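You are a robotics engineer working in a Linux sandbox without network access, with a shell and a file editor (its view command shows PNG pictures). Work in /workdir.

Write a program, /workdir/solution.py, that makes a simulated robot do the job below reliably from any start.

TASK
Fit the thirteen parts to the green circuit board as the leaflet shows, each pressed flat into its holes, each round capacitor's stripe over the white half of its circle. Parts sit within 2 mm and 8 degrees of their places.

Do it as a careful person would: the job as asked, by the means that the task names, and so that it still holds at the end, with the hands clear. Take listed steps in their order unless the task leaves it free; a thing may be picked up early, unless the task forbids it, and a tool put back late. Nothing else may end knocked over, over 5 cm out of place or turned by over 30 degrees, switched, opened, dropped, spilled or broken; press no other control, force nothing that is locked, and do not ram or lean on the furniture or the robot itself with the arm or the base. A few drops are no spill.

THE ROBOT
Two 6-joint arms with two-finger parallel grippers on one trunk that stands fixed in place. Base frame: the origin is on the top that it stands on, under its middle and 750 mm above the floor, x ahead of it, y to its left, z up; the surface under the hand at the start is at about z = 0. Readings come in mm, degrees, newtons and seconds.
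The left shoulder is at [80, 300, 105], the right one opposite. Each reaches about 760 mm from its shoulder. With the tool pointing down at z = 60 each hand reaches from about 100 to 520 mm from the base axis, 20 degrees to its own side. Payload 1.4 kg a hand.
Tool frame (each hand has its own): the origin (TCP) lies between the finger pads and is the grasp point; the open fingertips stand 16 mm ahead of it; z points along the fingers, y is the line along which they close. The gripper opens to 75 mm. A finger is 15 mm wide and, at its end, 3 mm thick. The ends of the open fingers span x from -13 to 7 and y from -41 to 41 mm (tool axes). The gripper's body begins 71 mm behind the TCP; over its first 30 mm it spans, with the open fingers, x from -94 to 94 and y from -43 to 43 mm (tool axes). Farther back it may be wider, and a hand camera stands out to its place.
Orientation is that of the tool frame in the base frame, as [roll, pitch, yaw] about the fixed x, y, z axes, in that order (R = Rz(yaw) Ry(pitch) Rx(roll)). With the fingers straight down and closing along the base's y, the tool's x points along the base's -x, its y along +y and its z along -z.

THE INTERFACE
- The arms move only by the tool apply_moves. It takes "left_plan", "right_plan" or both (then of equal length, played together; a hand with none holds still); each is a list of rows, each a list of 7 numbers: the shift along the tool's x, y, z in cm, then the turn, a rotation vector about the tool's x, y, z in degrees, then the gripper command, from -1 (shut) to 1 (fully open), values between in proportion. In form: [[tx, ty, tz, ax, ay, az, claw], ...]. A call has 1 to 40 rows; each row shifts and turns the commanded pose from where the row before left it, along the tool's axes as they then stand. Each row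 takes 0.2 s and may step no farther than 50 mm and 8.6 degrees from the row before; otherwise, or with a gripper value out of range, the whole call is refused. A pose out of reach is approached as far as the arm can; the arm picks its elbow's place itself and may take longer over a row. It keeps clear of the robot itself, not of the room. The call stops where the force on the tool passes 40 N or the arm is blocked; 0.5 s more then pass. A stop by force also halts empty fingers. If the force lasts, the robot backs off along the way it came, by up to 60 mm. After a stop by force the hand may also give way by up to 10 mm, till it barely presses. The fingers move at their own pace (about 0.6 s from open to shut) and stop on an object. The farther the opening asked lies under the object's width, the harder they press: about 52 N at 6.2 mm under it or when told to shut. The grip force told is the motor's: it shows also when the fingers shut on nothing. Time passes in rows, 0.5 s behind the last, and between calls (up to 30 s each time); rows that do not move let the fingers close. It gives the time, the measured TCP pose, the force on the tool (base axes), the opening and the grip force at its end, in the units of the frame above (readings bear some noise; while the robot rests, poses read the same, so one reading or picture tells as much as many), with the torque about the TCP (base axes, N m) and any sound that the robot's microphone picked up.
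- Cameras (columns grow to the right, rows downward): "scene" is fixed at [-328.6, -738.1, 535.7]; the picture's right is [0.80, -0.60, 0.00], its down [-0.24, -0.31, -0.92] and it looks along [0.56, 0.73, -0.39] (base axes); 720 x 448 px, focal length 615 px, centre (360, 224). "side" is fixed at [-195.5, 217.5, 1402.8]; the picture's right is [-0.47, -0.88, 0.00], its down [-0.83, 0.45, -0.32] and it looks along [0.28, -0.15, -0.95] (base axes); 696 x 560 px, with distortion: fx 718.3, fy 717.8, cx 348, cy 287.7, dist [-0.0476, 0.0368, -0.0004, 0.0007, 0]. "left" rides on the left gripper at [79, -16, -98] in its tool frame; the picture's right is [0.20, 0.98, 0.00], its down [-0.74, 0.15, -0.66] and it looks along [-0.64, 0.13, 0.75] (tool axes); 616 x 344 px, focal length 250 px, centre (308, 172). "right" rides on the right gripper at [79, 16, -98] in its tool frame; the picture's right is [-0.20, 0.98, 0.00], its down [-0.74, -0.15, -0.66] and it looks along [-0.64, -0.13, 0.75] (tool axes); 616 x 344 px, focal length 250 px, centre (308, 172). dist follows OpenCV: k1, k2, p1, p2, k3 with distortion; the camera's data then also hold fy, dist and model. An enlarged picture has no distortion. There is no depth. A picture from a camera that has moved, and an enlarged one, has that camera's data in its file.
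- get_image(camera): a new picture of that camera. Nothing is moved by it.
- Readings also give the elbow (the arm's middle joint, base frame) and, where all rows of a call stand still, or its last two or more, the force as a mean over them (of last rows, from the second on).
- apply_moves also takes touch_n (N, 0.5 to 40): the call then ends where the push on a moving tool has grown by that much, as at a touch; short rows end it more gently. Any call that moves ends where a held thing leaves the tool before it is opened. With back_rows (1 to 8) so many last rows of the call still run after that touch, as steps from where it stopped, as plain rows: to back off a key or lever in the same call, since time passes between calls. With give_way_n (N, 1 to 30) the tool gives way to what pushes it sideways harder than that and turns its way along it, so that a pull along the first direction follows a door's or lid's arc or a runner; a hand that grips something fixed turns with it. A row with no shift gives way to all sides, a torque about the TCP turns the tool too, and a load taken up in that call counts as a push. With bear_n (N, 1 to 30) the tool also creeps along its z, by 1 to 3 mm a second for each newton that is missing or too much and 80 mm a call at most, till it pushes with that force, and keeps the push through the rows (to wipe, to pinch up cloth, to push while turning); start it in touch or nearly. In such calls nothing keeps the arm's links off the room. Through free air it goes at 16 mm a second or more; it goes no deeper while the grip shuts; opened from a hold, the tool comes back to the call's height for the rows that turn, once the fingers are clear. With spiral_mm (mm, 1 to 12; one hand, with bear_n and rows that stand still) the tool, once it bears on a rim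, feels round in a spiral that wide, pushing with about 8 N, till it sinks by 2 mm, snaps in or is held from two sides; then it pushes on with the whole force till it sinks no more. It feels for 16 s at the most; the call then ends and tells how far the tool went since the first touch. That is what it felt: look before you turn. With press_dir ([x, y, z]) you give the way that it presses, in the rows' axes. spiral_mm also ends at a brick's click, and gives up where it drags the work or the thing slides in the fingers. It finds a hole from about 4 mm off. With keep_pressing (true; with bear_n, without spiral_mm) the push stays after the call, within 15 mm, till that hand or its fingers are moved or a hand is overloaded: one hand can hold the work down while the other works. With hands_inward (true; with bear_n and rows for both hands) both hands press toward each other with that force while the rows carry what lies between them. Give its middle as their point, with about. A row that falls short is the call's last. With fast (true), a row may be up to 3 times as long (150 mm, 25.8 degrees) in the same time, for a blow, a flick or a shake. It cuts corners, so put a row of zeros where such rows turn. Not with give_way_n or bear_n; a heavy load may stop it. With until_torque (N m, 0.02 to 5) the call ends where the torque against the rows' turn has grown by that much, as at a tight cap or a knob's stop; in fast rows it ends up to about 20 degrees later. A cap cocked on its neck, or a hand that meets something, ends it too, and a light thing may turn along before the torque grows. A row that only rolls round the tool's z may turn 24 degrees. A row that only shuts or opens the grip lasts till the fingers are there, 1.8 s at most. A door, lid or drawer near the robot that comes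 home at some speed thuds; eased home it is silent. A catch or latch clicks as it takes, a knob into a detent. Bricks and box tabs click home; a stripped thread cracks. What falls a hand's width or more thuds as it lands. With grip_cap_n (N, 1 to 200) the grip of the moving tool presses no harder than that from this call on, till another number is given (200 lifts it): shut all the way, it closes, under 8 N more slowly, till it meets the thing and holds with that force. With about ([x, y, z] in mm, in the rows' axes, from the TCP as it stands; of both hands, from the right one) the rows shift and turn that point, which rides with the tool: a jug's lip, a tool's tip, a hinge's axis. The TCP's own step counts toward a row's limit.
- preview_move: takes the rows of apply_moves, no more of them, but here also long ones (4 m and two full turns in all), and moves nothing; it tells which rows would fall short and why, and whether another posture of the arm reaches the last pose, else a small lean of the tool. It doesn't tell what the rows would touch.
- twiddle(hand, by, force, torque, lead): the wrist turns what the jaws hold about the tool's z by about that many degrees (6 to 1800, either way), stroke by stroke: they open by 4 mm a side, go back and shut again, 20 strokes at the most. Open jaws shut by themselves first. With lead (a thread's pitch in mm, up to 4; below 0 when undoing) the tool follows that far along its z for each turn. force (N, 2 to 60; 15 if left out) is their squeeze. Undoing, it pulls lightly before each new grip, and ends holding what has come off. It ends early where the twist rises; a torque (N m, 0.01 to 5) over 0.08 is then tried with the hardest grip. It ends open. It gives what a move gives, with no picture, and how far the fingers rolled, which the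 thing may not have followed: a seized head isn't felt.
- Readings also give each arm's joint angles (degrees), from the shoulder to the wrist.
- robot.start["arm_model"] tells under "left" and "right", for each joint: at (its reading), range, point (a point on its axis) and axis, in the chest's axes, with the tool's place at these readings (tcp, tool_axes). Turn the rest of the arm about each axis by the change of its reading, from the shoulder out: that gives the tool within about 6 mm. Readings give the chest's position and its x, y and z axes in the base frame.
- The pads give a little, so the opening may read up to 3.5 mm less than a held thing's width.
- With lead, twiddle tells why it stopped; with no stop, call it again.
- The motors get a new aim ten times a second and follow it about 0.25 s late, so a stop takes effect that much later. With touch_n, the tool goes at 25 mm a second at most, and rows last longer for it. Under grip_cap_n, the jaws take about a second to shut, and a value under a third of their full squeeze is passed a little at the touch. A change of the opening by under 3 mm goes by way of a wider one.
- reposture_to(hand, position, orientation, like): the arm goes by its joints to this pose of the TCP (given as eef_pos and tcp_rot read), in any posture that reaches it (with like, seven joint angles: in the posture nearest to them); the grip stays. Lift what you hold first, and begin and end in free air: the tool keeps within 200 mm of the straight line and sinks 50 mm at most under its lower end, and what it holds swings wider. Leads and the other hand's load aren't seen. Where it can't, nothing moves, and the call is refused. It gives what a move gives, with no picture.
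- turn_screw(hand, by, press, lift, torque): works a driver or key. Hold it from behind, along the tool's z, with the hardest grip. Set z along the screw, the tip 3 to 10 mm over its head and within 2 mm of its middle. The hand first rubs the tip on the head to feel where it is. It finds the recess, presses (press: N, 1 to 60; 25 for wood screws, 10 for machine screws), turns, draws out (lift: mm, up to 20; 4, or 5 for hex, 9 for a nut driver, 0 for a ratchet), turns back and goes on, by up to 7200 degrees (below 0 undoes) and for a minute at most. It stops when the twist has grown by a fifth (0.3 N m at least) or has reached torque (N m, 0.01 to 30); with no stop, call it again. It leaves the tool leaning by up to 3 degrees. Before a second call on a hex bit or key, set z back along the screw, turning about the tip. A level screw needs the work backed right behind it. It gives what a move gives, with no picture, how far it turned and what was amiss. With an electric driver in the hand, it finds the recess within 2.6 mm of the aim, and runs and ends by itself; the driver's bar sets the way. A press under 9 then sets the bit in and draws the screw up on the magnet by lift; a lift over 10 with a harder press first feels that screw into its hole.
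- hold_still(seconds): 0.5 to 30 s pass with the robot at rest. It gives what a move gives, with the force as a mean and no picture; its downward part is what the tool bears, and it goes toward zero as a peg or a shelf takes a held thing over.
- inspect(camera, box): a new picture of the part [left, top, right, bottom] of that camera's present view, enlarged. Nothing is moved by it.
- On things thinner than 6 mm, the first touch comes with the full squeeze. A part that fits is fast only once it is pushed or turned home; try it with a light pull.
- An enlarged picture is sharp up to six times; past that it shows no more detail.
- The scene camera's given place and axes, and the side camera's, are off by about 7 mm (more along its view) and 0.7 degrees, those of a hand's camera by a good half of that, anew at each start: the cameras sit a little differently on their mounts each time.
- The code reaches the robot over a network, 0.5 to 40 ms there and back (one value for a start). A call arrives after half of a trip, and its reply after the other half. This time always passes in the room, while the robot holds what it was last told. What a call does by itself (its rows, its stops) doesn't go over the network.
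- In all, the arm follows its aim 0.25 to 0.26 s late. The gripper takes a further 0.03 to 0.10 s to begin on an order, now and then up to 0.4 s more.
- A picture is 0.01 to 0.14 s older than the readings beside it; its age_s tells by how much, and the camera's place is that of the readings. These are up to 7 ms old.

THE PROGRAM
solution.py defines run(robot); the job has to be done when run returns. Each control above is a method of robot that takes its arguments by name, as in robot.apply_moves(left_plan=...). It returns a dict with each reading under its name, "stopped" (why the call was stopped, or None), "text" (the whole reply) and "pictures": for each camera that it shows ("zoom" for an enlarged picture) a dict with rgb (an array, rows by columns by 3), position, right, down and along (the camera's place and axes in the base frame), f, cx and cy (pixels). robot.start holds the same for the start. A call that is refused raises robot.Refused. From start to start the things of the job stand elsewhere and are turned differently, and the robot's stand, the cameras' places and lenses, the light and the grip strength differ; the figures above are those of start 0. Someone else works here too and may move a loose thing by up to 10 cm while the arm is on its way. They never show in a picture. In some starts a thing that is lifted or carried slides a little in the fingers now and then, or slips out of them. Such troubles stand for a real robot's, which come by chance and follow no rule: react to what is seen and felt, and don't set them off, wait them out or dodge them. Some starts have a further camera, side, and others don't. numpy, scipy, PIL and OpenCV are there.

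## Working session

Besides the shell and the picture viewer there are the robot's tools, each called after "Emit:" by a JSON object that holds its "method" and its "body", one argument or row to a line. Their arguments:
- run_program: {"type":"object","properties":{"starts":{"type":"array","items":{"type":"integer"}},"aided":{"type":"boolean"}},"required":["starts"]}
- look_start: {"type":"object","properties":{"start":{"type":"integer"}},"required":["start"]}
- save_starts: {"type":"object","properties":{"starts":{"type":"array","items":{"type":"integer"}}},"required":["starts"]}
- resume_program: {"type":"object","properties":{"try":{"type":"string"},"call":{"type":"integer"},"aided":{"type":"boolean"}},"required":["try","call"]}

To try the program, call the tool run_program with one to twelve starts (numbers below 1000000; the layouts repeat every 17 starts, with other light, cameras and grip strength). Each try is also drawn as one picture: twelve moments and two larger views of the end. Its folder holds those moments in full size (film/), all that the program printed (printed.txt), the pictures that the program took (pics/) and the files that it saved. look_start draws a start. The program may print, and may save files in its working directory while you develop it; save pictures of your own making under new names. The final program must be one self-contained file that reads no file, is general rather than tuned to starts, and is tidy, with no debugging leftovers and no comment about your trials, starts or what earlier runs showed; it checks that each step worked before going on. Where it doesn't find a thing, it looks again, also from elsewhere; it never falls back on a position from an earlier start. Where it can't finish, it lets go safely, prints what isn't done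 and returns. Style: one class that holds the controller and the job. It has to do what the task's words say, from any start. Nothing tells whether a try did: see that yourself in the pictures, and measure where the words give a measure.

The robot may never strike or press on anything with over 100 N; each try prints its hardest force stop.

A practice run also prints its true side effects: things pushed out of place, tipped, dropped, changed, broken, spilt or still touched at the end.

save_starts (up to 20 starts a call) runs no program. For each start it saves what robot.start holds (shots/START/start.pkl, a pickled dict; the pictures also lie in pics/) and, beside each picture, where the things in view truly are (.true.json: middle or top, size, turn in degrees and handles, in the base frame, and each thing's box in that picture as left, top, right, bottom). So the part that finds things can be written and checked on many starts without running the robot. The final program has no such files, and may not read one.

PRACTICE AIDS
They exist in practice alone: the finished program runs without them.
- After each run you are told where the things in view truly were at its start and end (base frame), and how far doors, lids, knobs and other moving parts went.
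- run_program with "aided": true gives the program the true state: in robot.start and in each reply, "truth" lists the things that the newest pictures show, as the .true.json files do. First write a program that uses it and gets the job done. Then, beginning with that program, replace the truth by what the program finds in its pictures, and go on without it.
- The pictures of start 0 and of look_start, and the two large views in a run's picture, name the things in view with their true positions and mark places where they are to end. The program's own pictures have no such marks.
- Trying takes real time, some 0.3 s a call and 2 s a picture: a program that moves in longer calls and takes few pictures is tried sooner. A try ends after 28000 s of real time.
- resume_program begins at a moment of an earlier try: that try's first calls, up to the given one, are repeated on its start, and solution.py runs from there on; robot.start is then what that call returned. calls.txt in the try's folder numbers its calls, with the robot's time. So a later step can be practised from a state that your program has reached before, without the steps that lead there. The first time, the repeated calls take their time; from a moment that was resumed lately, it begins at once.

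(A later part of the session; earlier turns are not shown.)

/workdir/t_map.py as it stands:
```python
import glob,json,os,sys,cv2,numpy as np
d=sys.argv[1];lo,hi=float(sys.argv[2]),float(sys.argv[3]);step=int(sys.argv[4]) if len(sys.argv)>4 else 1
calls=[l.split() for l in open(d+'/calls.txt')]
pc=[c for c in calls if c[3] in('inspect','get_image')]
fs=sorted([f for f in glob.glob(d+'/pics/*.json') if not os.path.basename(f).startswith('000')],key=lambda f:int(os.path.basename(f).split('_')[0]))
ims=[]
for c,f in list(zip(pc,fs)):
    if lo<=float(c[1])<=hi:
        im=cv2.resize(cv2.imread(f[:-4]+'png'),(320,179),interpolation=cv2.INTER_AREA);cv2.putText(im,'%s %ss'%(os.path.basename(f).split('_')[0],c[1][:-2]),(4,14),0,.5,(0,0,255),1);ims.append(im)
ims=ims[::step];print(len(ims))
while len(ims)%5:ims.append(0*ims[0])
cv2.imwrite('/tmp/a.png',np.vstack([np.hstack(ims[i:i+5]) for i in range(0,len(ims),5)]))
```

Emit:
{"method": "run_program", "body": {
  "starts": [300,301,302,303,304,305,306,307,308,309,310,311]
}}

```text
start 300: the program ran to its end; ended at 1873 s after 1415 calls; force stops 0; side effects: none; picture: runs/046_start300/film.png
truly, at the start (base frame, mm): black mains inlet middle [238.0, 512.0, 8.0], turned 37.0 degrees; yellow film capacitor middle [129.0, 125.0, 5.0], turned 91.0 degrees; blue varistor middle [368.0, 233.0, 4.0], turned -146.0 degrees; mains choke middle [233.0, 273.0, 12.0], turned 71.0 degrees; large black capacitor middle [331.0, 473.0, 18.0], turned 170.0 degrees; silver heat sink middle [369.0, 282.0, 10.0], turned -71.0 degrees; yellow transformer middle [362.0, 71.0, 17.0], turned 94.0 degrees; black heat sink middle [279.0, -20.0, 14.0], turned 180.0 degrees; green terminal block middle [233.0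, -278.0, 6.0], turned -54.0 degrees; copper rod coil middle [68.0, -39.0, 7.0], turned -122.0 degrees; small green capacitor middle [257.0, -115.0, 20.0], turned -171.0 degrees; small green capacitor middle [168.0, 168.0, 6.0], turned -160.0 degrees; small green capacitor middle [112.0, -212.0, 6.0], turned -71.0 degrees; yellow-label wall adapter middle [346.0, -354.0, 13.0], turned -94.0 degrees; leaflet middle [507.0, 176.0, 133.0], turned -89.0 degrees; small spares box middle [448.0, 435.0, 51.0], turned -90.0 degrees
truly, at the end (base frame, mm): black mains inlet middle [251.0, 228.0, 27.0], turned -90.0 degrees; yellow film capacitor middle [297.0, 224.0, 29.0], turned -90.0 degrees; blue varistor middle [297.0, 194.0, 30.0], turned -90.0 degrees; mains choke middle [251.0, 192.0, 31.0], turned 90.0 degrees; large black capacitor middle [251.0, 152.0, 36.0], turned -90.0 degrees; silver heat sink middle [302.0, 154.0, 36.0], turned -89.0 degrees; yellow transformer middle [275.0, 107.0, 35.0], turned -90.0 degrees; black heat sink middle [306.0, 68.0, 36.0], turned -90.0 degrees; green terminal block middle [301.0, 30.0, 27.0], turned -90.0 degrees; copper rod coil middle [269.0, 40.0, 31.0], turned -90.0 degrees; small green capacitor middle [241.0, 69.0, 32.0], turned -89.0 degrees; small green capacitor middle [269.0, 69.0, 32.0], turned -89.0 degrees; small green capacitor middle [241.0, 40.0, 32.0], turned -90.0 degrees; red-label wall adapter middle [346.0, -489.0, 13.0], turned -87.0 degrees; yellow-label adapter lead middle [249.0, -381.0, 4.0]; yellow-label wall adapter middle [346.0, -354.0, 13.0], turned -94.0 degrees
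841 s: the right fingers missed the choke
872 s: the right fingers missed the choke
901 s: the right fingers missed the choke
935 s: the right fingers missed the choke
1638 s: the silver heat sink has left the left fingers
All parts are fitted.

start 301: the program ran to its end; ended at 1774 s after 1374 calls; force stops 0; side effects: none; picture: runs/046_start301/film.png
truly, at the start (base frame, mm): black mains inlet middle [170.0, 122.0, 8.0], turned 178.0 degrees; yellow film capacitor middle [173.0, 40.0, 5.0], turned 93.0 degrees; blue varistor middle [184.0, 430.0, 4.0], turned -115.0 degrees; mains choke middle [136.0, -38.0, 14.0], turned 25.0 degrees; large black capacitor middle [26.0, 166.0, 18.0], turned -123.0 degrees; silver heat sink middle [305.0, 420.0, 7.0], turned -60.0 degrees; yellow transformer middle [121.0, 190.0, 17.0], turned 51.0 degrees; black heat sink middle [111.0, 74.0, 7.0], turned -7.0 degrees; green terminal block middle [199.0, -62.0, 9.0], turned -67.0 degrees; copper rod coil middle [392.0, -247.0, 7.0], turned -125.0 degrees; small green capacitor middle [188.0, -177.0, 25.0], turned -37.0 degrees; small green capacitor middle [397.0, -317.0, 6.0], turned -179.0 degrees; small green capacitor middle [100.0, -161.0, 6.0], turned -93.0 degrees; small spares box middle [448.0, 335.0, 51.0], turned -90.0 degrees; small spares box middle [445.0, 335.0, 17.0], turned -92.0 degrees; small spares box middle [445.0, 399.0, 51.0], turned -91.0 degrees
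truly, at the end (base frame, mm): black mains inlet middle [251.0, 128.0, 27.0], turned -90.0 degrees; yellow film capacitor middle [297.0, 124.0, 29.0], turned -91.0 degrees; blue varistor middle [297.0, 94.0, 30.0], turned -90.0 degrees; mains choke middle [251.0, 92.0, 31.0], turned -91.0 degrees; large black capacitor middle [251.0, 52.0, 36.0], turned -89.0 degrees; silver heat sink middle [302.0, 54.0, 36.0], turned -90.0 degrees; yellow transformer middle [275.0, 7.0, 35.0], turned -90.0 degrees; black heat sink middle [306.0, -32.0, 36.0], turned -89.0 degrees; green terminal block middle [301.0, -70.0, 27.0], turned -90.0 degrees; copper rod coil middle [269.0, -60.0, 31.0], turned 89.0 degrees; small green capacitor middle [269.0, -31.0, 32.0], turned -90.0 degrees; small green capacitor middle [241.0, -60.0, 32.0], turned -92.0 degrees; small green capacitor middle [241.0, -31.0, 32.0], turned -90.0 degrees; yellow-label adapter lead middle [249.0, -481.0, 4.0]; red-label wall adapter middle [346.0, -589.0, 13.0], turned -87.0 degrees; yellow-label wall adapter middle [346.0, -454.0, 13.0], turned -94.0 degrees
988 s: no free way for the left arm
1438 s: no free way for the right arm
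1439 s: no free way for the left arm
1439 s: no free way for the left arm
All parts are fitted.

start 302: the program ran to its end; ended at 1847 s after 1395 calls; force stops 0; side effects: none; picture: runs/046_start302/film.png
truly, at the start (base frame, mm): black mains inlet middle [204.0, 323.0, 8.0], turned 130.0 degrees; yellow film capacitor middle [419.0, 213.0, 5.0], turned 115.0 degrees; blue varistor middle [336.0, 370.0, 4.0], turned -133.0 degrees; mains choke middle [114.0, -16.0, 14.0], turned 156.0 degrees; large black capacitor middle [151.0, 204.0, 12.0], turned -91.0 degrees; silver heat sink middle [159.0, 266.0, 10.0], turned 52.0 degrees; yellow transformer middle [105.0, 83.0, 17.0], turned -108.0 degrees; black heat sink middle [177.0, -4.0, 7.0], turned 49.0 degrees; green terminal block middle [92.0, -110.0, 6.0], turned -157.0 degrees; copper rod coil middle [221.0, -159.0, 7.0], turned 106.0 degrees; small green capacitor middle [430.0, -292.0, 6.0], turned -104.0 degrees; small green capacitor middle [98.0, -170.0, 6.0], turned 116.0 degrees; small green capacitor middle [251.0, -347.0, 20.0], turned -29.0 degrees; small spares box middle [448.0, 285.0, 51.0], turned -90.0 degrees; small spares box middle [445.0, 349.0, 51.0], turned -91.0 degrees; small spares box middle [445.0, 285.0, 17.0], turned -92.0 degrees
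truly, at the end (base frame, mm): black mains inlet middle [251.0, 78.0, 27.0], turned -90.0 degrees; yellow film capacitor middle [297.0, 74.0, 29.0], turned 90.0 degrees; blue varistor middle [297.0, 44.0, 30.0], turned 89.0 degrees; mains choke middle [251.0, 42.0, 31.0], turned 90.0 degrees; large black capacitor middle [251.0, 2.0, 36.0], turned -90.0 degrees; silver heat sink middle [302.0, 4.0, 36.0], turned -90.0 degrees; yellow transformer middle [275.0, -43.0, 35.0], turned -90.0 degrees; black heat sink middle [306.0, -82.0, 36.0], turned -90.0 degrees; green terminal block middle [301.0, -120.0, 27.0], turned -91.0 degrees; copper rod coil middle [269.0, -110.0, 31.0], turned 91.0 degrees; small green capacitor middle [241.0, -110.0, 32.0], turned -93.0 degrees; small green capacitor middle [269.0, -81.0, 32.0], turned -91.0 degrees; small green capacitor middle [241.0, -81.0, 32.0], turned -90.0 degrees; yellow-label adapter lead middle [249.0, -531.0, 4.0]; yellow-label wall adapter middle [346.0, -504.0, 13.0], turned -94.0 degrees; yellow-ring barrel plug middle [352.0, -563.0, 6.0], turned -94.0 degrees
All parts are fitted.

start 303: the program ran to its end; ended at 1811 s after 1367 calls; force stops 0; side effects: none; picture: runs/046_start303/film.png
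truly, at the start (base frame, mm): black mains inlet middle [241.0, 196.0, 8.0], turned -8.0 degrees; yellow film capacitor middle [52.0, 99.0, 5.0], turned -138.0 degrees; blue varistor middle [435.0, 61.0, 4.0], turned -84.0 degrees; mains choke middle [298.0, 214.0, 14.0], turned -12.0 degrees; large black capacitor middle [164.0, 38.0, 18.0], turned -58.0 degrees; silver heat sink middle [266.0, 40.0, 21.0], turned 62.0 degrees; yellow transformer middle [76.0, -108.0, 17.0], turned -136.0 degrees; black heat sink middle [231.0, -302.0, 18.0], turned 0.0 degrees; green terminal block middle [127.0, -499.0, 6.0], turned 164.0 degrees; copper rod coil middle [272.0, -372.0, 23.0], turned 18.0 degrees; small green capacitor middle [165.0, -271.0, 6.0], turned -180.0 degrees; small green capacitor middle [147.0, -201.0, 6.0], turned 48.0 degrees; small green capacitor middle [149.0, -132.0, 6.0], turned 121.0 degrees; small spares box middle [448.0, 327.0, 51.0], turned -88.0 degrees; small spares box middle [451.0, 263.0, 51.0], turned -92.0 degrees; small spares box middle [445.0, 327.0, 17.0], turned -90.0 degrees
truly, at the end (base frame, mm): black mains inlet middle [251.0, -72.0, 27.0], turned -90.0 degrees; yellow film capacitor middle [297.0, -76.0, 29.0], turned -91.0 degrees; blue varistor middle [297.0, -106.0, 30.0], turned -90.0 degrees; mains choke middle [251.0, -108.0, 31.0], turned -90.0 degrees; large black capacitor middle [251.0, -148.0, 36.0], turned -90.0 degrees; silver heat sink middle [302.0, -146.0, 36.0], turned -90.0 degrees; yellow transformer middle [275.0, -193.0, 35.0], turned -90.0 degrees; black heat sink middle [306.0, -232.0, 36.0], turned -90.0 degrees; green terminal block middle [301.0, -270.0, 27.0], turned -90.0 degrees;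 copper rod coil middle [269.0, -260.0, 31.0], turned 90.0 degrees; small green capacitor middle [269.0, -231.0, 32.0], turned -88.0 degrees; small green capacitor middle [241.0, -231.0, 32.0], turned -88.0 degrees; small green capacitor middle [241.0, -260.0, 32.0], turned -90.0 degrees; yellow-label adapter lead middle [249.0, -681.0, 4.0]; yellow-label wall adapter middle [346.0, -654.0, 13.0], turned -94.0 degrees; yellow-ring barrel plug middle [352.0, -713.0, 6.0], turned -94.0 degrees
1043 s: the left arm fell short
All parts are fitted.

start 304: the program ran to its end; ended at 1971 s after 1516 calls; force stops 0; side effects: none; picture: runs/046_start304/film.png
truly, at the start (base frame, mm): black mains inlet middle [379.0, 374.0, 8.0], turned -127.0 degrees; yellow film capacitor middle [347.0, 468.0, 5.0], turned 1.0 degrees; blue varistor middle [170.0, 389.0, 4.0], turned -60.0 degrees; mains choke middle [119.0, 193.0, 14.0], turned -133.0 degrees; large black capacitor middle [150.0, 146.0, 18.0], turned -3.0 degrees; silver heat sink middle [180.0, 94.0, 7.0], turned 156.0 degrees; yellow transformer middle [339.0, 233.0, 27.0], turned 180.0 degrees; black heat sink middle [426.0, -286.0, 7.0], turned -90.0 degrees; green terminal block middle [495.0, -226.0, 6.0], turned 13.0 degrees; copper rod coil middle [149.0, -234.0, 7.0], turned 0.0 degrees; small green capacitor middle [273.0, -120.0, 6.0], turned 122.0 degrees; small green capacitor middle [124.0, -69.0, 6.0], turned -156.0 degrees; small green capacitor middle [113.0, 47.0, 6.0], turned -114.0 degrees; small spares box middle [448.0, 335.0, 51.0], turned -90.0 degrees; small spares box middle [445.0, 335.0, 17.0], turned -92.0 degrees; small spares box middle [445.0, 399.0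, 51.0], turned -91.0 degrees
truly, at the end (base frame, mm): black mains inlet middle [251.0, 128.0, 27.0], turned -90.0 degrees; yellow film capacitor middle [297.0, 124.0, 29.0], turned -90.0 degrees; blue varistor middle [297.0, 94.0, 30.0], turned -91.0 degrees; mains choke middle [251.0, 92.0, 31.0], turned 90.0 degrees; large black capacitor middle [251.0, 52.0, 36.0], turned -89.0 degrees; silver heat sink middle [302.0, 54.0, 36.0], turned -89.0 degrees; yellow transformer middle [275.0, 7.0, 35.0], turned -90.0 degrees; black heat sink middle [306.0, -32.0, 36.0], turned -90.0 degrees; green terminal block middle [301.0, -70.0, 27.0], turned -90.0 degrees; copper rod coil middle [269.0, -60.0, 31.0], turned -89.0 degrees; small green capacitor middle [269.0, -31.0, 32.0], turned -89.0 degrees; small green capacitor middle [241.0, -31.0, 32.0], turned -90.0 degrees; small green capacitor middle [241.0, -60.0, 32.0], turned -91.0 degrees; yellow-label adapter lead middle [249.0, -481.0, 4.0]; yellow-label wall adapter middle [346.0, -454.0, 13.0], turned -94.0 degrees; red-label wall adapter middle [346.0, -589.0, 13.0], turned -87.0 degrees
1652 s: the left fingers did not get to their place
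All parts are fitted.

start 305: the program ran to its end; ended at 2030 s after 1510 calls; force stops 0; side effects: none; picture: runs/046_start305/film.png
truly, at the start (base frame, mm): black mains inlet middle [99.0, 682.0, 8.0], turned 103.0 degrees; yellow film capacitor middle [295.0, 766.0, 14.0], turned -83.0 degrees; blue varistor middle [201.0, 784.0, 4.0], turned -97.0 degrees; mains choke middle [35.0, 740.0, 14.0], turned -11.0 degrees; large black capacitor middle [258.0, 839.0, 18.0], turned 159.0 degrees; silver heat sink middle [161.0, 543.0, 7.0], turned 44.0 degrees; yellow transformer middle [145.0, 467.0, 17.0], turned 91.0 degrees; black heat sink middle [290.0, 52.0, 7.0], turned -168.0 degrees; green terminal block middle [365.0, 299.0, 10.0], turned -176.0 degrees; copper rod coil middle [408.0, 159.0, 7.0], turned -170.0 degrees; small green capacitor middle [215.0, 204.0, 20.0], turned -2.0 degrees; small green capacitor middle [418.0, 46.0, 6.0], turned 161.0 degrees; small green capacitor middle [42.0, 157.0, 6.0], turned 151.0 degrees; red-label wall adapter middle [346.0, -189.0, 13.0], turned -87.0 degrees; leaflet middle [508.0, 470.0, 133.0], turned -92.0 degrees; yellow-ring barrel plug middle [352.0, -113.0, 6.0], turned -94.0 degrees
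truly, at the end (base frame, mm): black mains inlet middle [251.0, 528.0, 27.0], turned -90.0 degrees; yellow film capacitor middle [297.0, 524.0, 29.0], turned 90.0 degrees; blue varistor middle [297.0, 494.0, 30.0], turned -90.0 degrees; mains choke middle [251.0, 492.0, 31.0], turned 90.0 degrees; large black capacitor middle [251.0, 452.0, 36.0], turned -89.0 degrees; silver heat sink middle [302.0, 454.0, 36.0], turned -90.0 degrees; yellow transformer middle [275.0, 407.0, 35.0], turned -90.0 degrees; black heat sink middle [306.0, 368.0, 36.0], turned -90.0 degrees; green terminal block middle [301.0, 330.0, 27.0], turned -91.0 degrees; copper rod coil middle [269.0, 340.0, 31.0], turned -89.0 degrees; small green capacitor middle [241.0, 340.0, 32.0], turned -91.0 degrees; small green capacitor middle [241.0, 369.0, 32.0], turned -90.0 degrees; small green capacitor middle [269.0, 369.0, 32.0], turned -89.0 degrees; leaflet middle [508.0, 470.0, 133.0], turned -92.0 degrees; small spares box middle [448.0, 735.0, 51.0], turned -90.0 degrees; small spares box middle [445.0, 735.0, 17.0], turned -92.0 degrees
1160 s: no free way for the right arm
All parts are fitted.

start 306: the program ran to its end; ended at 1869 s after 1417 calls; force stops 0; side effects: none; picture: runs/046_start306/film.png
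truly, at the start (base frame, mm): black mains inlet middle [102.0, 91.0, 8.0], turned -80.0 degrees; yellow film capacitor middle [99.0, 155.0, 5.0], turned -158.0 degrees; blue varistor middle [369.0, -25.0, 4.0], turned -114.0 degrees; mains choke middle [331.0, 337.0, 14.0], turned -103.0 degrees; large black capacitor middle [173.0, 55.0, 18.0], turned -27.0 degrees; silver heat sink middle [112.0, 9.0, 7.0], turned 173.0 degrees; yellow transformer middle [338.0, 73.0, 21.0], turned 179.0 degrees; black heat sink middle [177.0, -85.0, 7.0], turned 135.0 degrees; green terminal block middle [201.0, -139.0, 8.0], turned 62.0 degrees; copper rod coil middle [345.0, -215.0, 7.0], turned -133.0 degrees; small green capacitor middle [374.0, -186.0, 6.0], turned -131.0 degrees; small green capacitor middle [412.0, -289.0, 6.0], turned 53.0 degrees; small green capacitor middle [421.0, -360.0, 6.0], turned 65.0 degrees; small spares box middle [445.0, 299.0, 51.0], turned -91.0 degrees; small spares box middle [448.0, 235.0, 51.0], turned -90.0 degrees; small spares box middle [451.0, 363.0, 51.0], turned -92.0 degrees
truly, at the end (base frame, mm): black mains inlet middle [251.0, 28.0, 27.0], turned -91.0 degrees; yellow film capacitor middle [297.0, 24.0, 29.0], turned -90.0 degrees; blue varistor middle [297.0, -6.0, 30.0], turned -90.0 degrees; mains choke middle [251.0, -8.0, 31.0], turned 90.0 degrees; large black capacitor middle [251.0, -48.0, 36.0], turned -93.0 degrees; silver heat sink middle [302.0, -46.0, 36.0], turned -89.0 degrees; yellow transformer middle [275.0, -93.0, 35.0], turned -90.0 degrees; black heat sink middle [306.0, -132.0, 36.0], turned -90.0 degrees; green terminal block middle [301.0, -170.0, 27.0], turned -90.0 degrees; copper rod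 coil middle [269.0, -160.0, 31.0], turned -89.0 degrees; small green capacitor middle [269.0, -131.0, 32.0], turned -90.0 degrees; small green capacitor middle [241.0, -131.0, 32.0], turned -90.0 degrees; small green capacitor middle [241.0, -160.0, 32.0], turned -90.0 degrees; yellow-label adapter lead middle [249.0, -581.0, 4.0]; yellow-label wall adapter middle [346.0, -554.0, 13.0], turned -94.0 degrees; yellow-ring barrel plug middle [352.0, -613.0, 6.0], turned -94.0 degrees
586 s: the varistor is not where it was
651 s: the left fingers missed the varistor
1362 s: the transformer is not where it was
All parts are fitted.

start 307: the program ran to its end; ended at 1869 s after 1405 calls; force stops 0; side effects: none; picture: runs/046_start307/film.png
truly, at the start (base frame, mm): black mains inlet middle [130.0, 220.0, 8.0], turned 17.0 degrees; yellow film capacitor middle [289.0, 259.0, 19.0], turned -145.0 degrees; blue varistor middle [118.0, 167.0, 4.0], turned -98.0 degrees; mains choke middle [231.0, 442.0, 14.0], turned 34.0 degrees; large black capacitor middle [334.0, 457.0, 18.0], turned 60.0 degrees; silver heat sink middle [373.0, 77.0, 7.0], turned -52.0 degrees; yellow transformer middle [149.0, 113.0, 17.0], turned -10.0 degrees; black heat sink middle [403.0, -250.0, 7.0], turned -84.0 degrees; green terminal block middle [360.0, -43.0, 6.0], turned 132.0 degrees; copper rod coil middle [145.0, -212.0, 7.0], turned 174.0 degrees; small green capacitor middle [106.0, -6.0, 6.0], turned 156.0 degrees; small green capacitor middle [318.0, -106.0, 6.0], turned 75.0 degrees; small green capacitor middle [157.0, -9.0, 6.0], turned -99.0 degrees; small spares box middle [448.0, 335.0, 51.0], turned -90.0 degrees; small spares box middle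 [445.0, 335.0, 17.0], turned -92.0 degrees; small spares box middle [445.0, 399.0, 51.0], turned -91.0 degrees
truly, at the end (base frame, mm): black mains inlet middle [251.0, 128.0, 27.0], turned -90.0 degrees; yellow film capacitor middle [297.0, 124.0, 29.0], turned 89.0 degrees; blue varistor middle [297.0, 94.0, 30.0], turned -90.0 degrees; mains choke middle [251.0, 92.0, 31.0], turned -91.0 degrees; large black capacitor middle [251.0, 52.0, 36.0], turned -89.0 degrees; silver heat sink middle [302.0, 54.0, 36.0], turned -90.0 degrees; yellow transformer middle [275.0, 7.0, 35.0], turned -90.0 degrees; black heat sink middle [306.0, -32.0, 36.0], turned -90.0 degrees; green terminal block middle [301.0, -70.0, 27.0], turned -91.0 degrees; copper rod coil middle [269.0, -60.0, 31.0], turned 90.0 degrees; small green capacitor middle [241.0, -60.0, 32.0], turned -89.0 degrees; small green capacitor middle [269.0, -31.0, 32.0], turned -89.0 degrees; small green capacitor middle [241.0, -31.0, 32.0], turned -91.0 degrees; yellow-label adapter lead middle [249.0, -481.0, 4.0]; yellow-label wall adapter middle [346.0, -454.0, 13.0], turned -94.0 degrees; red-label wall adapter middle [346.0, -589.0, 13.0], turned -87.0 degrees
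728 s: the right fingers did not get to their place
1102 s: the small capacitor doesn't sit well
1699 s: no free way for the left arm
All parts are fitted.

start 308: the program ran to its end; ended at 2165 s after 1634 calls; force stops 1, the hardest at 40 N; side effects: none; picture: runs/046_start308/film.png
truly, at the start (base frame, mm): black mains inlet middle [175.0, 190.0, 8.0], turned -130.0 degrees; yellow film capacitor middle [149.0, 37.0, 5.0], turned -178.0 degrees; blue varistor middle [339.0, 540.0, 4.0], turned -155.0 degrees; mains choke middle [241.0, 522.0, 14.0], turned 36.0 degrees; large black capacitor middle [167.0, 263.0, 13.0], turned -2.0 degrees; silver heat sink middle [157.0, 340.0, 7.0], turned -118.0 degrees; yellow transformer middle [70.0, 483.0, 17.0], turned -121.0 degrees; black heat sink middle [342.0, -208.0, 10.0], turned 92.0 degrees; green terminal block middle [355.0, -6.0, 6.0], turned 106.0 degrees; copper rod coil middle [188.0, 45.0, 7.0], turned 98.0 degrees; small green capacitor middle [103.0, -79.0, 6.0], turned -171.0 degrees; small green capacitor middle [146.0, -210.0, 6.0], turned -84.0 degrees; small green capacitor middle [260.0, -274.0, 6.0], turned 175.0 degrees; yellow-label wall adapter middle [346.0, -354.0, 13.0], turned -94.0 degrees; leaflet middle [482.0, 157.0, 133.0], turned -90.0 degrees; yellow-ring barrel plug middle [352.0, -413.0, 6.0], turned -94.0 degrees
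truly, at the end (base frame, mm): black mains inlet middle [251.0, 228.0, 27.0], turned -89.0 degrees; yellow film capacitor middle [297.0, 224.0, 29.0], turned -90.0 degrees; blue varistor middle [297.0, 194.0, 30.0], turned 90.0 degrees; mains choke middle [251.0, 192.0, 31.0], turned -90.0 degrees; large black capacitor middle [251.0, 152.0, 36.0], turned -91.0 degrees; silver heat sink middle [302.0, 154.0, 36.0], turned -89.0 degrees; yellow transformer middle [275.0, 107.0, 35.0], turned -90.0 degrees; black heat sink middle [306.0, 68.0, 36.0], turned -90.0 degrees; green terminal block middle [301.0, 30.0, 27.0], turned -91.0 degrees; copper rod coil middle [269.0, 40.0, 31.0], turned 88.0 degrees; small green capacitor middle [269.0, 69.0, 32.0], turned -89.0 degrees; small green capacitor middle [241.0, 69.0, 32.0], turned -89.0 degrees; small green capacitor middle [241.0, 40.0, 32.0], turned -89.0 degrees; red-label wall adapter middle [346.0, -489.0, 13.0], turned -87.0 degrees; yellow-label adapter lead middle [249.0, -381.0, 4.0]; yellow-label wall adapter middle [346.0, -354.0, 13.0], turned -94.0 degrees
1499 s: the left fingers did not get to their place
1554 s: the left arm fell short
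1621 s: the left fingers did not get to their place
1784 s: the right arm was stopped
1839 s: the left fingers did not get to their place
All parts are fitted.

start 309: the program ran to its end; ended at 1831 s after 1408 calls; force stops 0; side effects: none; picture: runs/046_start309/film.png
truly, at the start (base frame, mm): black mains inlet middle [222.0, 277.0, 8.0], turned -111.0 degrees; yellow film capacitor middle [374.0, 252.0, 5.0], turned 157.0 degrees; blue varistor middle [313.0, 417.0, 18.0], turned 91.0 degrees; mains choke middle [279.0, 539.0, 14.0], turned 66.0 degrees; large black capacitor middle [140.0, 141.0, 18.0], turned -15.0 degrees; silver heat sink middle [120.0, 429.0, 7.0], turned -154.0 degrees; yellow transformer middle [269.0, 274.0, 20.0], turned 91.0 degrees; black heat sink middle [249.0, -224.0, 7.0], turned 11.0 degrees; green terminal block middle [322.0, -23.0, 6.0], turned -7.0 degrees; copper rod coil middle [143.0, 48.0, 7.0], turned -126.0 degrees; small green capacitor middle [157.0, -245.0, 6.0], turned 165.0 degrees; small green capacitor middle [142.0, -26.0, 6.0], turned 4.0 degrees; small green capacitor middle [383.0, -237.0, 6.0], turned -77.0 degrees; yellow-label wall adapter middle [346.0, -354.0, 13.0], turned -94.0 degrees; small spares box middle [448.0, 435.0, 51.0], turned -90.0 degrees; yellow-ring barrel plug middle [352.0, -413.0, 6.0], turned -94.0 degrees
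truly, at the end (base frame, mm): black mains inlet middle [251.0, 228.0, 27.0], turned -90.0 degrees; yellow film capacitor middle [297.0, 224.0, 29.0], turned -90.0 degrees; blue varistor middle [297.0, 194.0, 30.0], turned -90.0 degrees; mains choke middle [251.0, 192.0, 31.0], turned -91.0 degrees; large black capacitor middle [251.0, 152.0, 36.0], turned -89.0 degrees; silver heat sink middle [302.0, 154.0, 36.0], turned -90.0 degrees; yellow transformer middle [275.0, 107.0, 35.0], turned -90.0 degrees; black heat sink middle [306.0, 68.0, 36.0], turned -90.0 degrees; green terminal block middle [301.0, 30.0, 27.0], turned -91.0 degrees; copper rod coil middle [269.0, 40.0, 31.0], turned 91.0 degrees; small green capacitor middle [241.0, 69.0, 32.0], turned -91.0 degrees; small green capacitor middle [269.0, 69.0, 32.0], turned -90.0 degrees; small green capacitor middle [241.0, 40.0, 32.0], turned -89.0 degrees; red-label wall adapter middle [346.0, -489.0, 13.0], turned -87.0 degrees; yellow-label adapter lead middle [249.0, -381.0, 4.0]; yellow-ring barrel plug middle [352.0, -413.0, 6.0], turned -94.0 degrees
452 s: the left fingers did not get to their place
All parts are fitted.

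start 310: the program ran to its end; ended at 1985 s after 1487 calls; force stops 0; side effects: none; picture: runs/046_start310/film.png
truly, at the start (base frame, mm): black mains inlet middle [82.0, 627.0, 8.0], turned -133.0 degrees; yellow film capacitor middle [320.0, 818.0, 5.0], turned 108.0 degrees; blue varistor middle [145.0, 747.0, 4.0], turned 81.0 degrees; mains choke middle [301.0, 786.0, 12.0], turned 168.0 degrees; large black capacitor middle [87.0, 781.0, 18.0], turned -8.0 degrees; silver heat sink middle [368.0, 567.0, 7.0], turned -48.0 degrees; yellow transformer middle [339.0, 633.0, 27.0], turned 180.0 degrees; black heat sink middle [132.0, 470.0, 7.0], turned 51.0 degrees; green terminal block middle [427.0, 49.0, 6.0], turned 116.0 degrees; copper rod coil middle [185.0, 403.0, 7.0], turned -52.0 degrees; small green capacitor middle [436.0, 191.0, 6.0], turned -18.0 degrees; small green capacitor middle [266.0, 23.0, 6.0], turned 91.0 degrees; small green capacitor middle [216.0, 15.0, 6.0], turned -165.0 degrees; red-label wall adapter middle [346.0, -189.0, 13.0], turned -87.0 degrees; yellow-ring barrel plug middle [352.0, -113.0, 6.0], turned -94.0 degrees; burn-in chart middle [609.0, -180.0, 94.0], turned -90.0 degrees
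truly, at the end (base frame, mm): black mains inlet middle [251.0, 528.0, 27.0], turned -90.0 degrees; yellow film capacitor middle [297.0, 524.0, 29.0], turned -89.0 degrees; blue varistor middle [297.0, 494.0, 30.0], turned -90.0 degrees; mains choke middle [251.0, 492.0, 31.0], turned -90.0 degrees; large black capacitor middle [251.0, 452.0, 36.0], turned -89.0 degrees; silver heat sink middle [302.0, 454.0, 36.0], turned -89.0 degrees; yellow transformer middle [275.0, 407.0, 35.0], turned -90.0 degrees; black heat sink middle [306.0, 368.0, 36.0], turned -89.0 degrees; green terminal block middle [301.0, 330.0, 27.0], turned -90.0 degrees; copper rod coil middle [269.0, 340.0, 31.0], turned -87.0 degrees; small green capacitor middle [269.0, 369.0, 32.0], turned -90.0 degrees; small green capacitor middle [241.0, 340.0, 32.0], turned -92.0 degrees; small green capacitor middle [241.0, 369.0, 32.0], turned -90.0 degrees; leaflet middle [493.0, 436.0, 133.0], turned -90.0 degrees; small spares box middle [448.0, 735.0, 51.0], turned -90.0 degrees; small spares box middle [445.0, 735.0, 17.0], turned -92.0 degrees
598 s: the varistor has left the left fingers
All parts are fitted.

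start 311: the program ran to its end; ended at 1940 s after 1430 calls; force stops 0; side effects: none; picture: runs/046_start311/film.png
truly, at the start (base frame, mm): black mains inlet middle [335.0, 479.0, 20.0], turned -173.0 degrees; blue varistor middle [169.0, 265.0, 4.0], turned 117.0 degrees; mains choke middle [195.0, 210.0, 14.0], turned 109.0 degrees; large black capacitor middle [110.0, 399.0, 18.0], turned 30.0 degrees; silver heat sink middle [196.0, 545.0, 7.0], turned -138.0 degrees; yellow transformer middle [133.0, 198.0, 17.0], turned 174.0 degrees; black heat sink middle [386.0, -147.0, 11.0], turned -139.0 degrees; green terminal block middle [153.0, -158.0, 6.0], turned 71.0 degrees; copper rod coil middle [208.0, -166.0, 7.0], turned -86.0 degrees; small green capacitor middle [261.0, -246.0, 6.0], turned -120.0 degrees; small green capacitor middle [218.0, 38.0, 6.0], turned 137.0 degrees; small green capacitor middle [119.0, 90.0, 6.0], turned 12.0 degrees; yellow-label wall adapter middle [346.0, -304.0, 13.0], turned -94.0 degrees; yellow-ring barrel plug middle [352.0, -363.0, 6.0], turned -94.0 degrees; leaflet middle [506.0, 190.0, 133.0], turned -90.0 degrees; red-label wall adapter middle [346.0, -439.0, 13.0], turned -87.0 degrees
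truly, at the end (base frame, mm): black mains inlet middle [251.0, 278.0, 27.0], turned -90.0 degrees; yellow film capacitor middle [297.0, 274.0, 29.0], turned 90.0 degrees; blue varistor middle [297.0, 244.0, 30.0], turned 90.0 degrees; mains choke middle [251.0, 242.0, 31.0], turned 90.0 degrees; large black capacitor middle [251.0, 202.0, 36.0], turned -89.0 degrees; silver heat sink middle [302.0, 204.0, 36.0], turned -90.0 degrees; yellow transformer middle [275.0, 157.0, 35.0], turned -89.0 degrees; black heat sink middle [306.0, 118.0, 36.0], turned -90.0 degrees; green terminal block middle [301.0, 80.0, 27.0], turned -90.0 degrees; copper rod coil middle [269.0, 90.0, 31.0], turned -90.0 degrees; small green capacitor middle [241.0, 90.0, 32.0], turned -91.0 degrees; small green capacitor middle [241.0, 119.0, 32.0], turned -88.0 degrees; small green capacitor middle [269.0, 119.0, 32.0], turned -90.0 degrees; red-label wall adapter middle [346.0, -439.0, 13.0], turned -87.0 degrees; yellow-label adapter lead middle [249.0, -331.0, 4.0]; yellow-ring barrel plug middle [352.0, -363.0, 6.0], turned -94.0 degrees
1008 s: the left fingers did not get to their place
All parts are fitted.
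```

```bash
cd /workdir
python3 t_map.py runs/046_start308 1735 1850 1; awk '$2>1770 && $2<1792' runs/046_start308/calls.txt | cut -c1-40 | tr '\n' ';'; ls runs/046_start308/film
```

```text
17
1324 1771.0 s apply_moves;1325 1772.3 s apply_moves;1326 1773.5 s apply_moves;1327 1774.8 s apply_moves;1328 1776.0 s apply_moves;1329 1777.4 s apply_moves;1330 1778.7 s apply_moves;1331 1780.2 s apply_moves;1332 1780.3 s inspect;1333 1780.6 s inspect;1334 1782.2 s apply_moves;1335 1783.2 s apply_moves;1336 1784.0 s reposture_to;1337 1785.7 s apply_moves;1338 1786.5 s preview_move;1339 1791.0 s apply_moves;1340 1791.1 s preview_move;00_0s.png
01_55s.png
02_110s.png
03_211s.png
04_328s.png
05_505s.png
06_746s.png
07_921s.png
08_1141s.png
09_1482s.png
10_1821s.png
11_2165s.png
```

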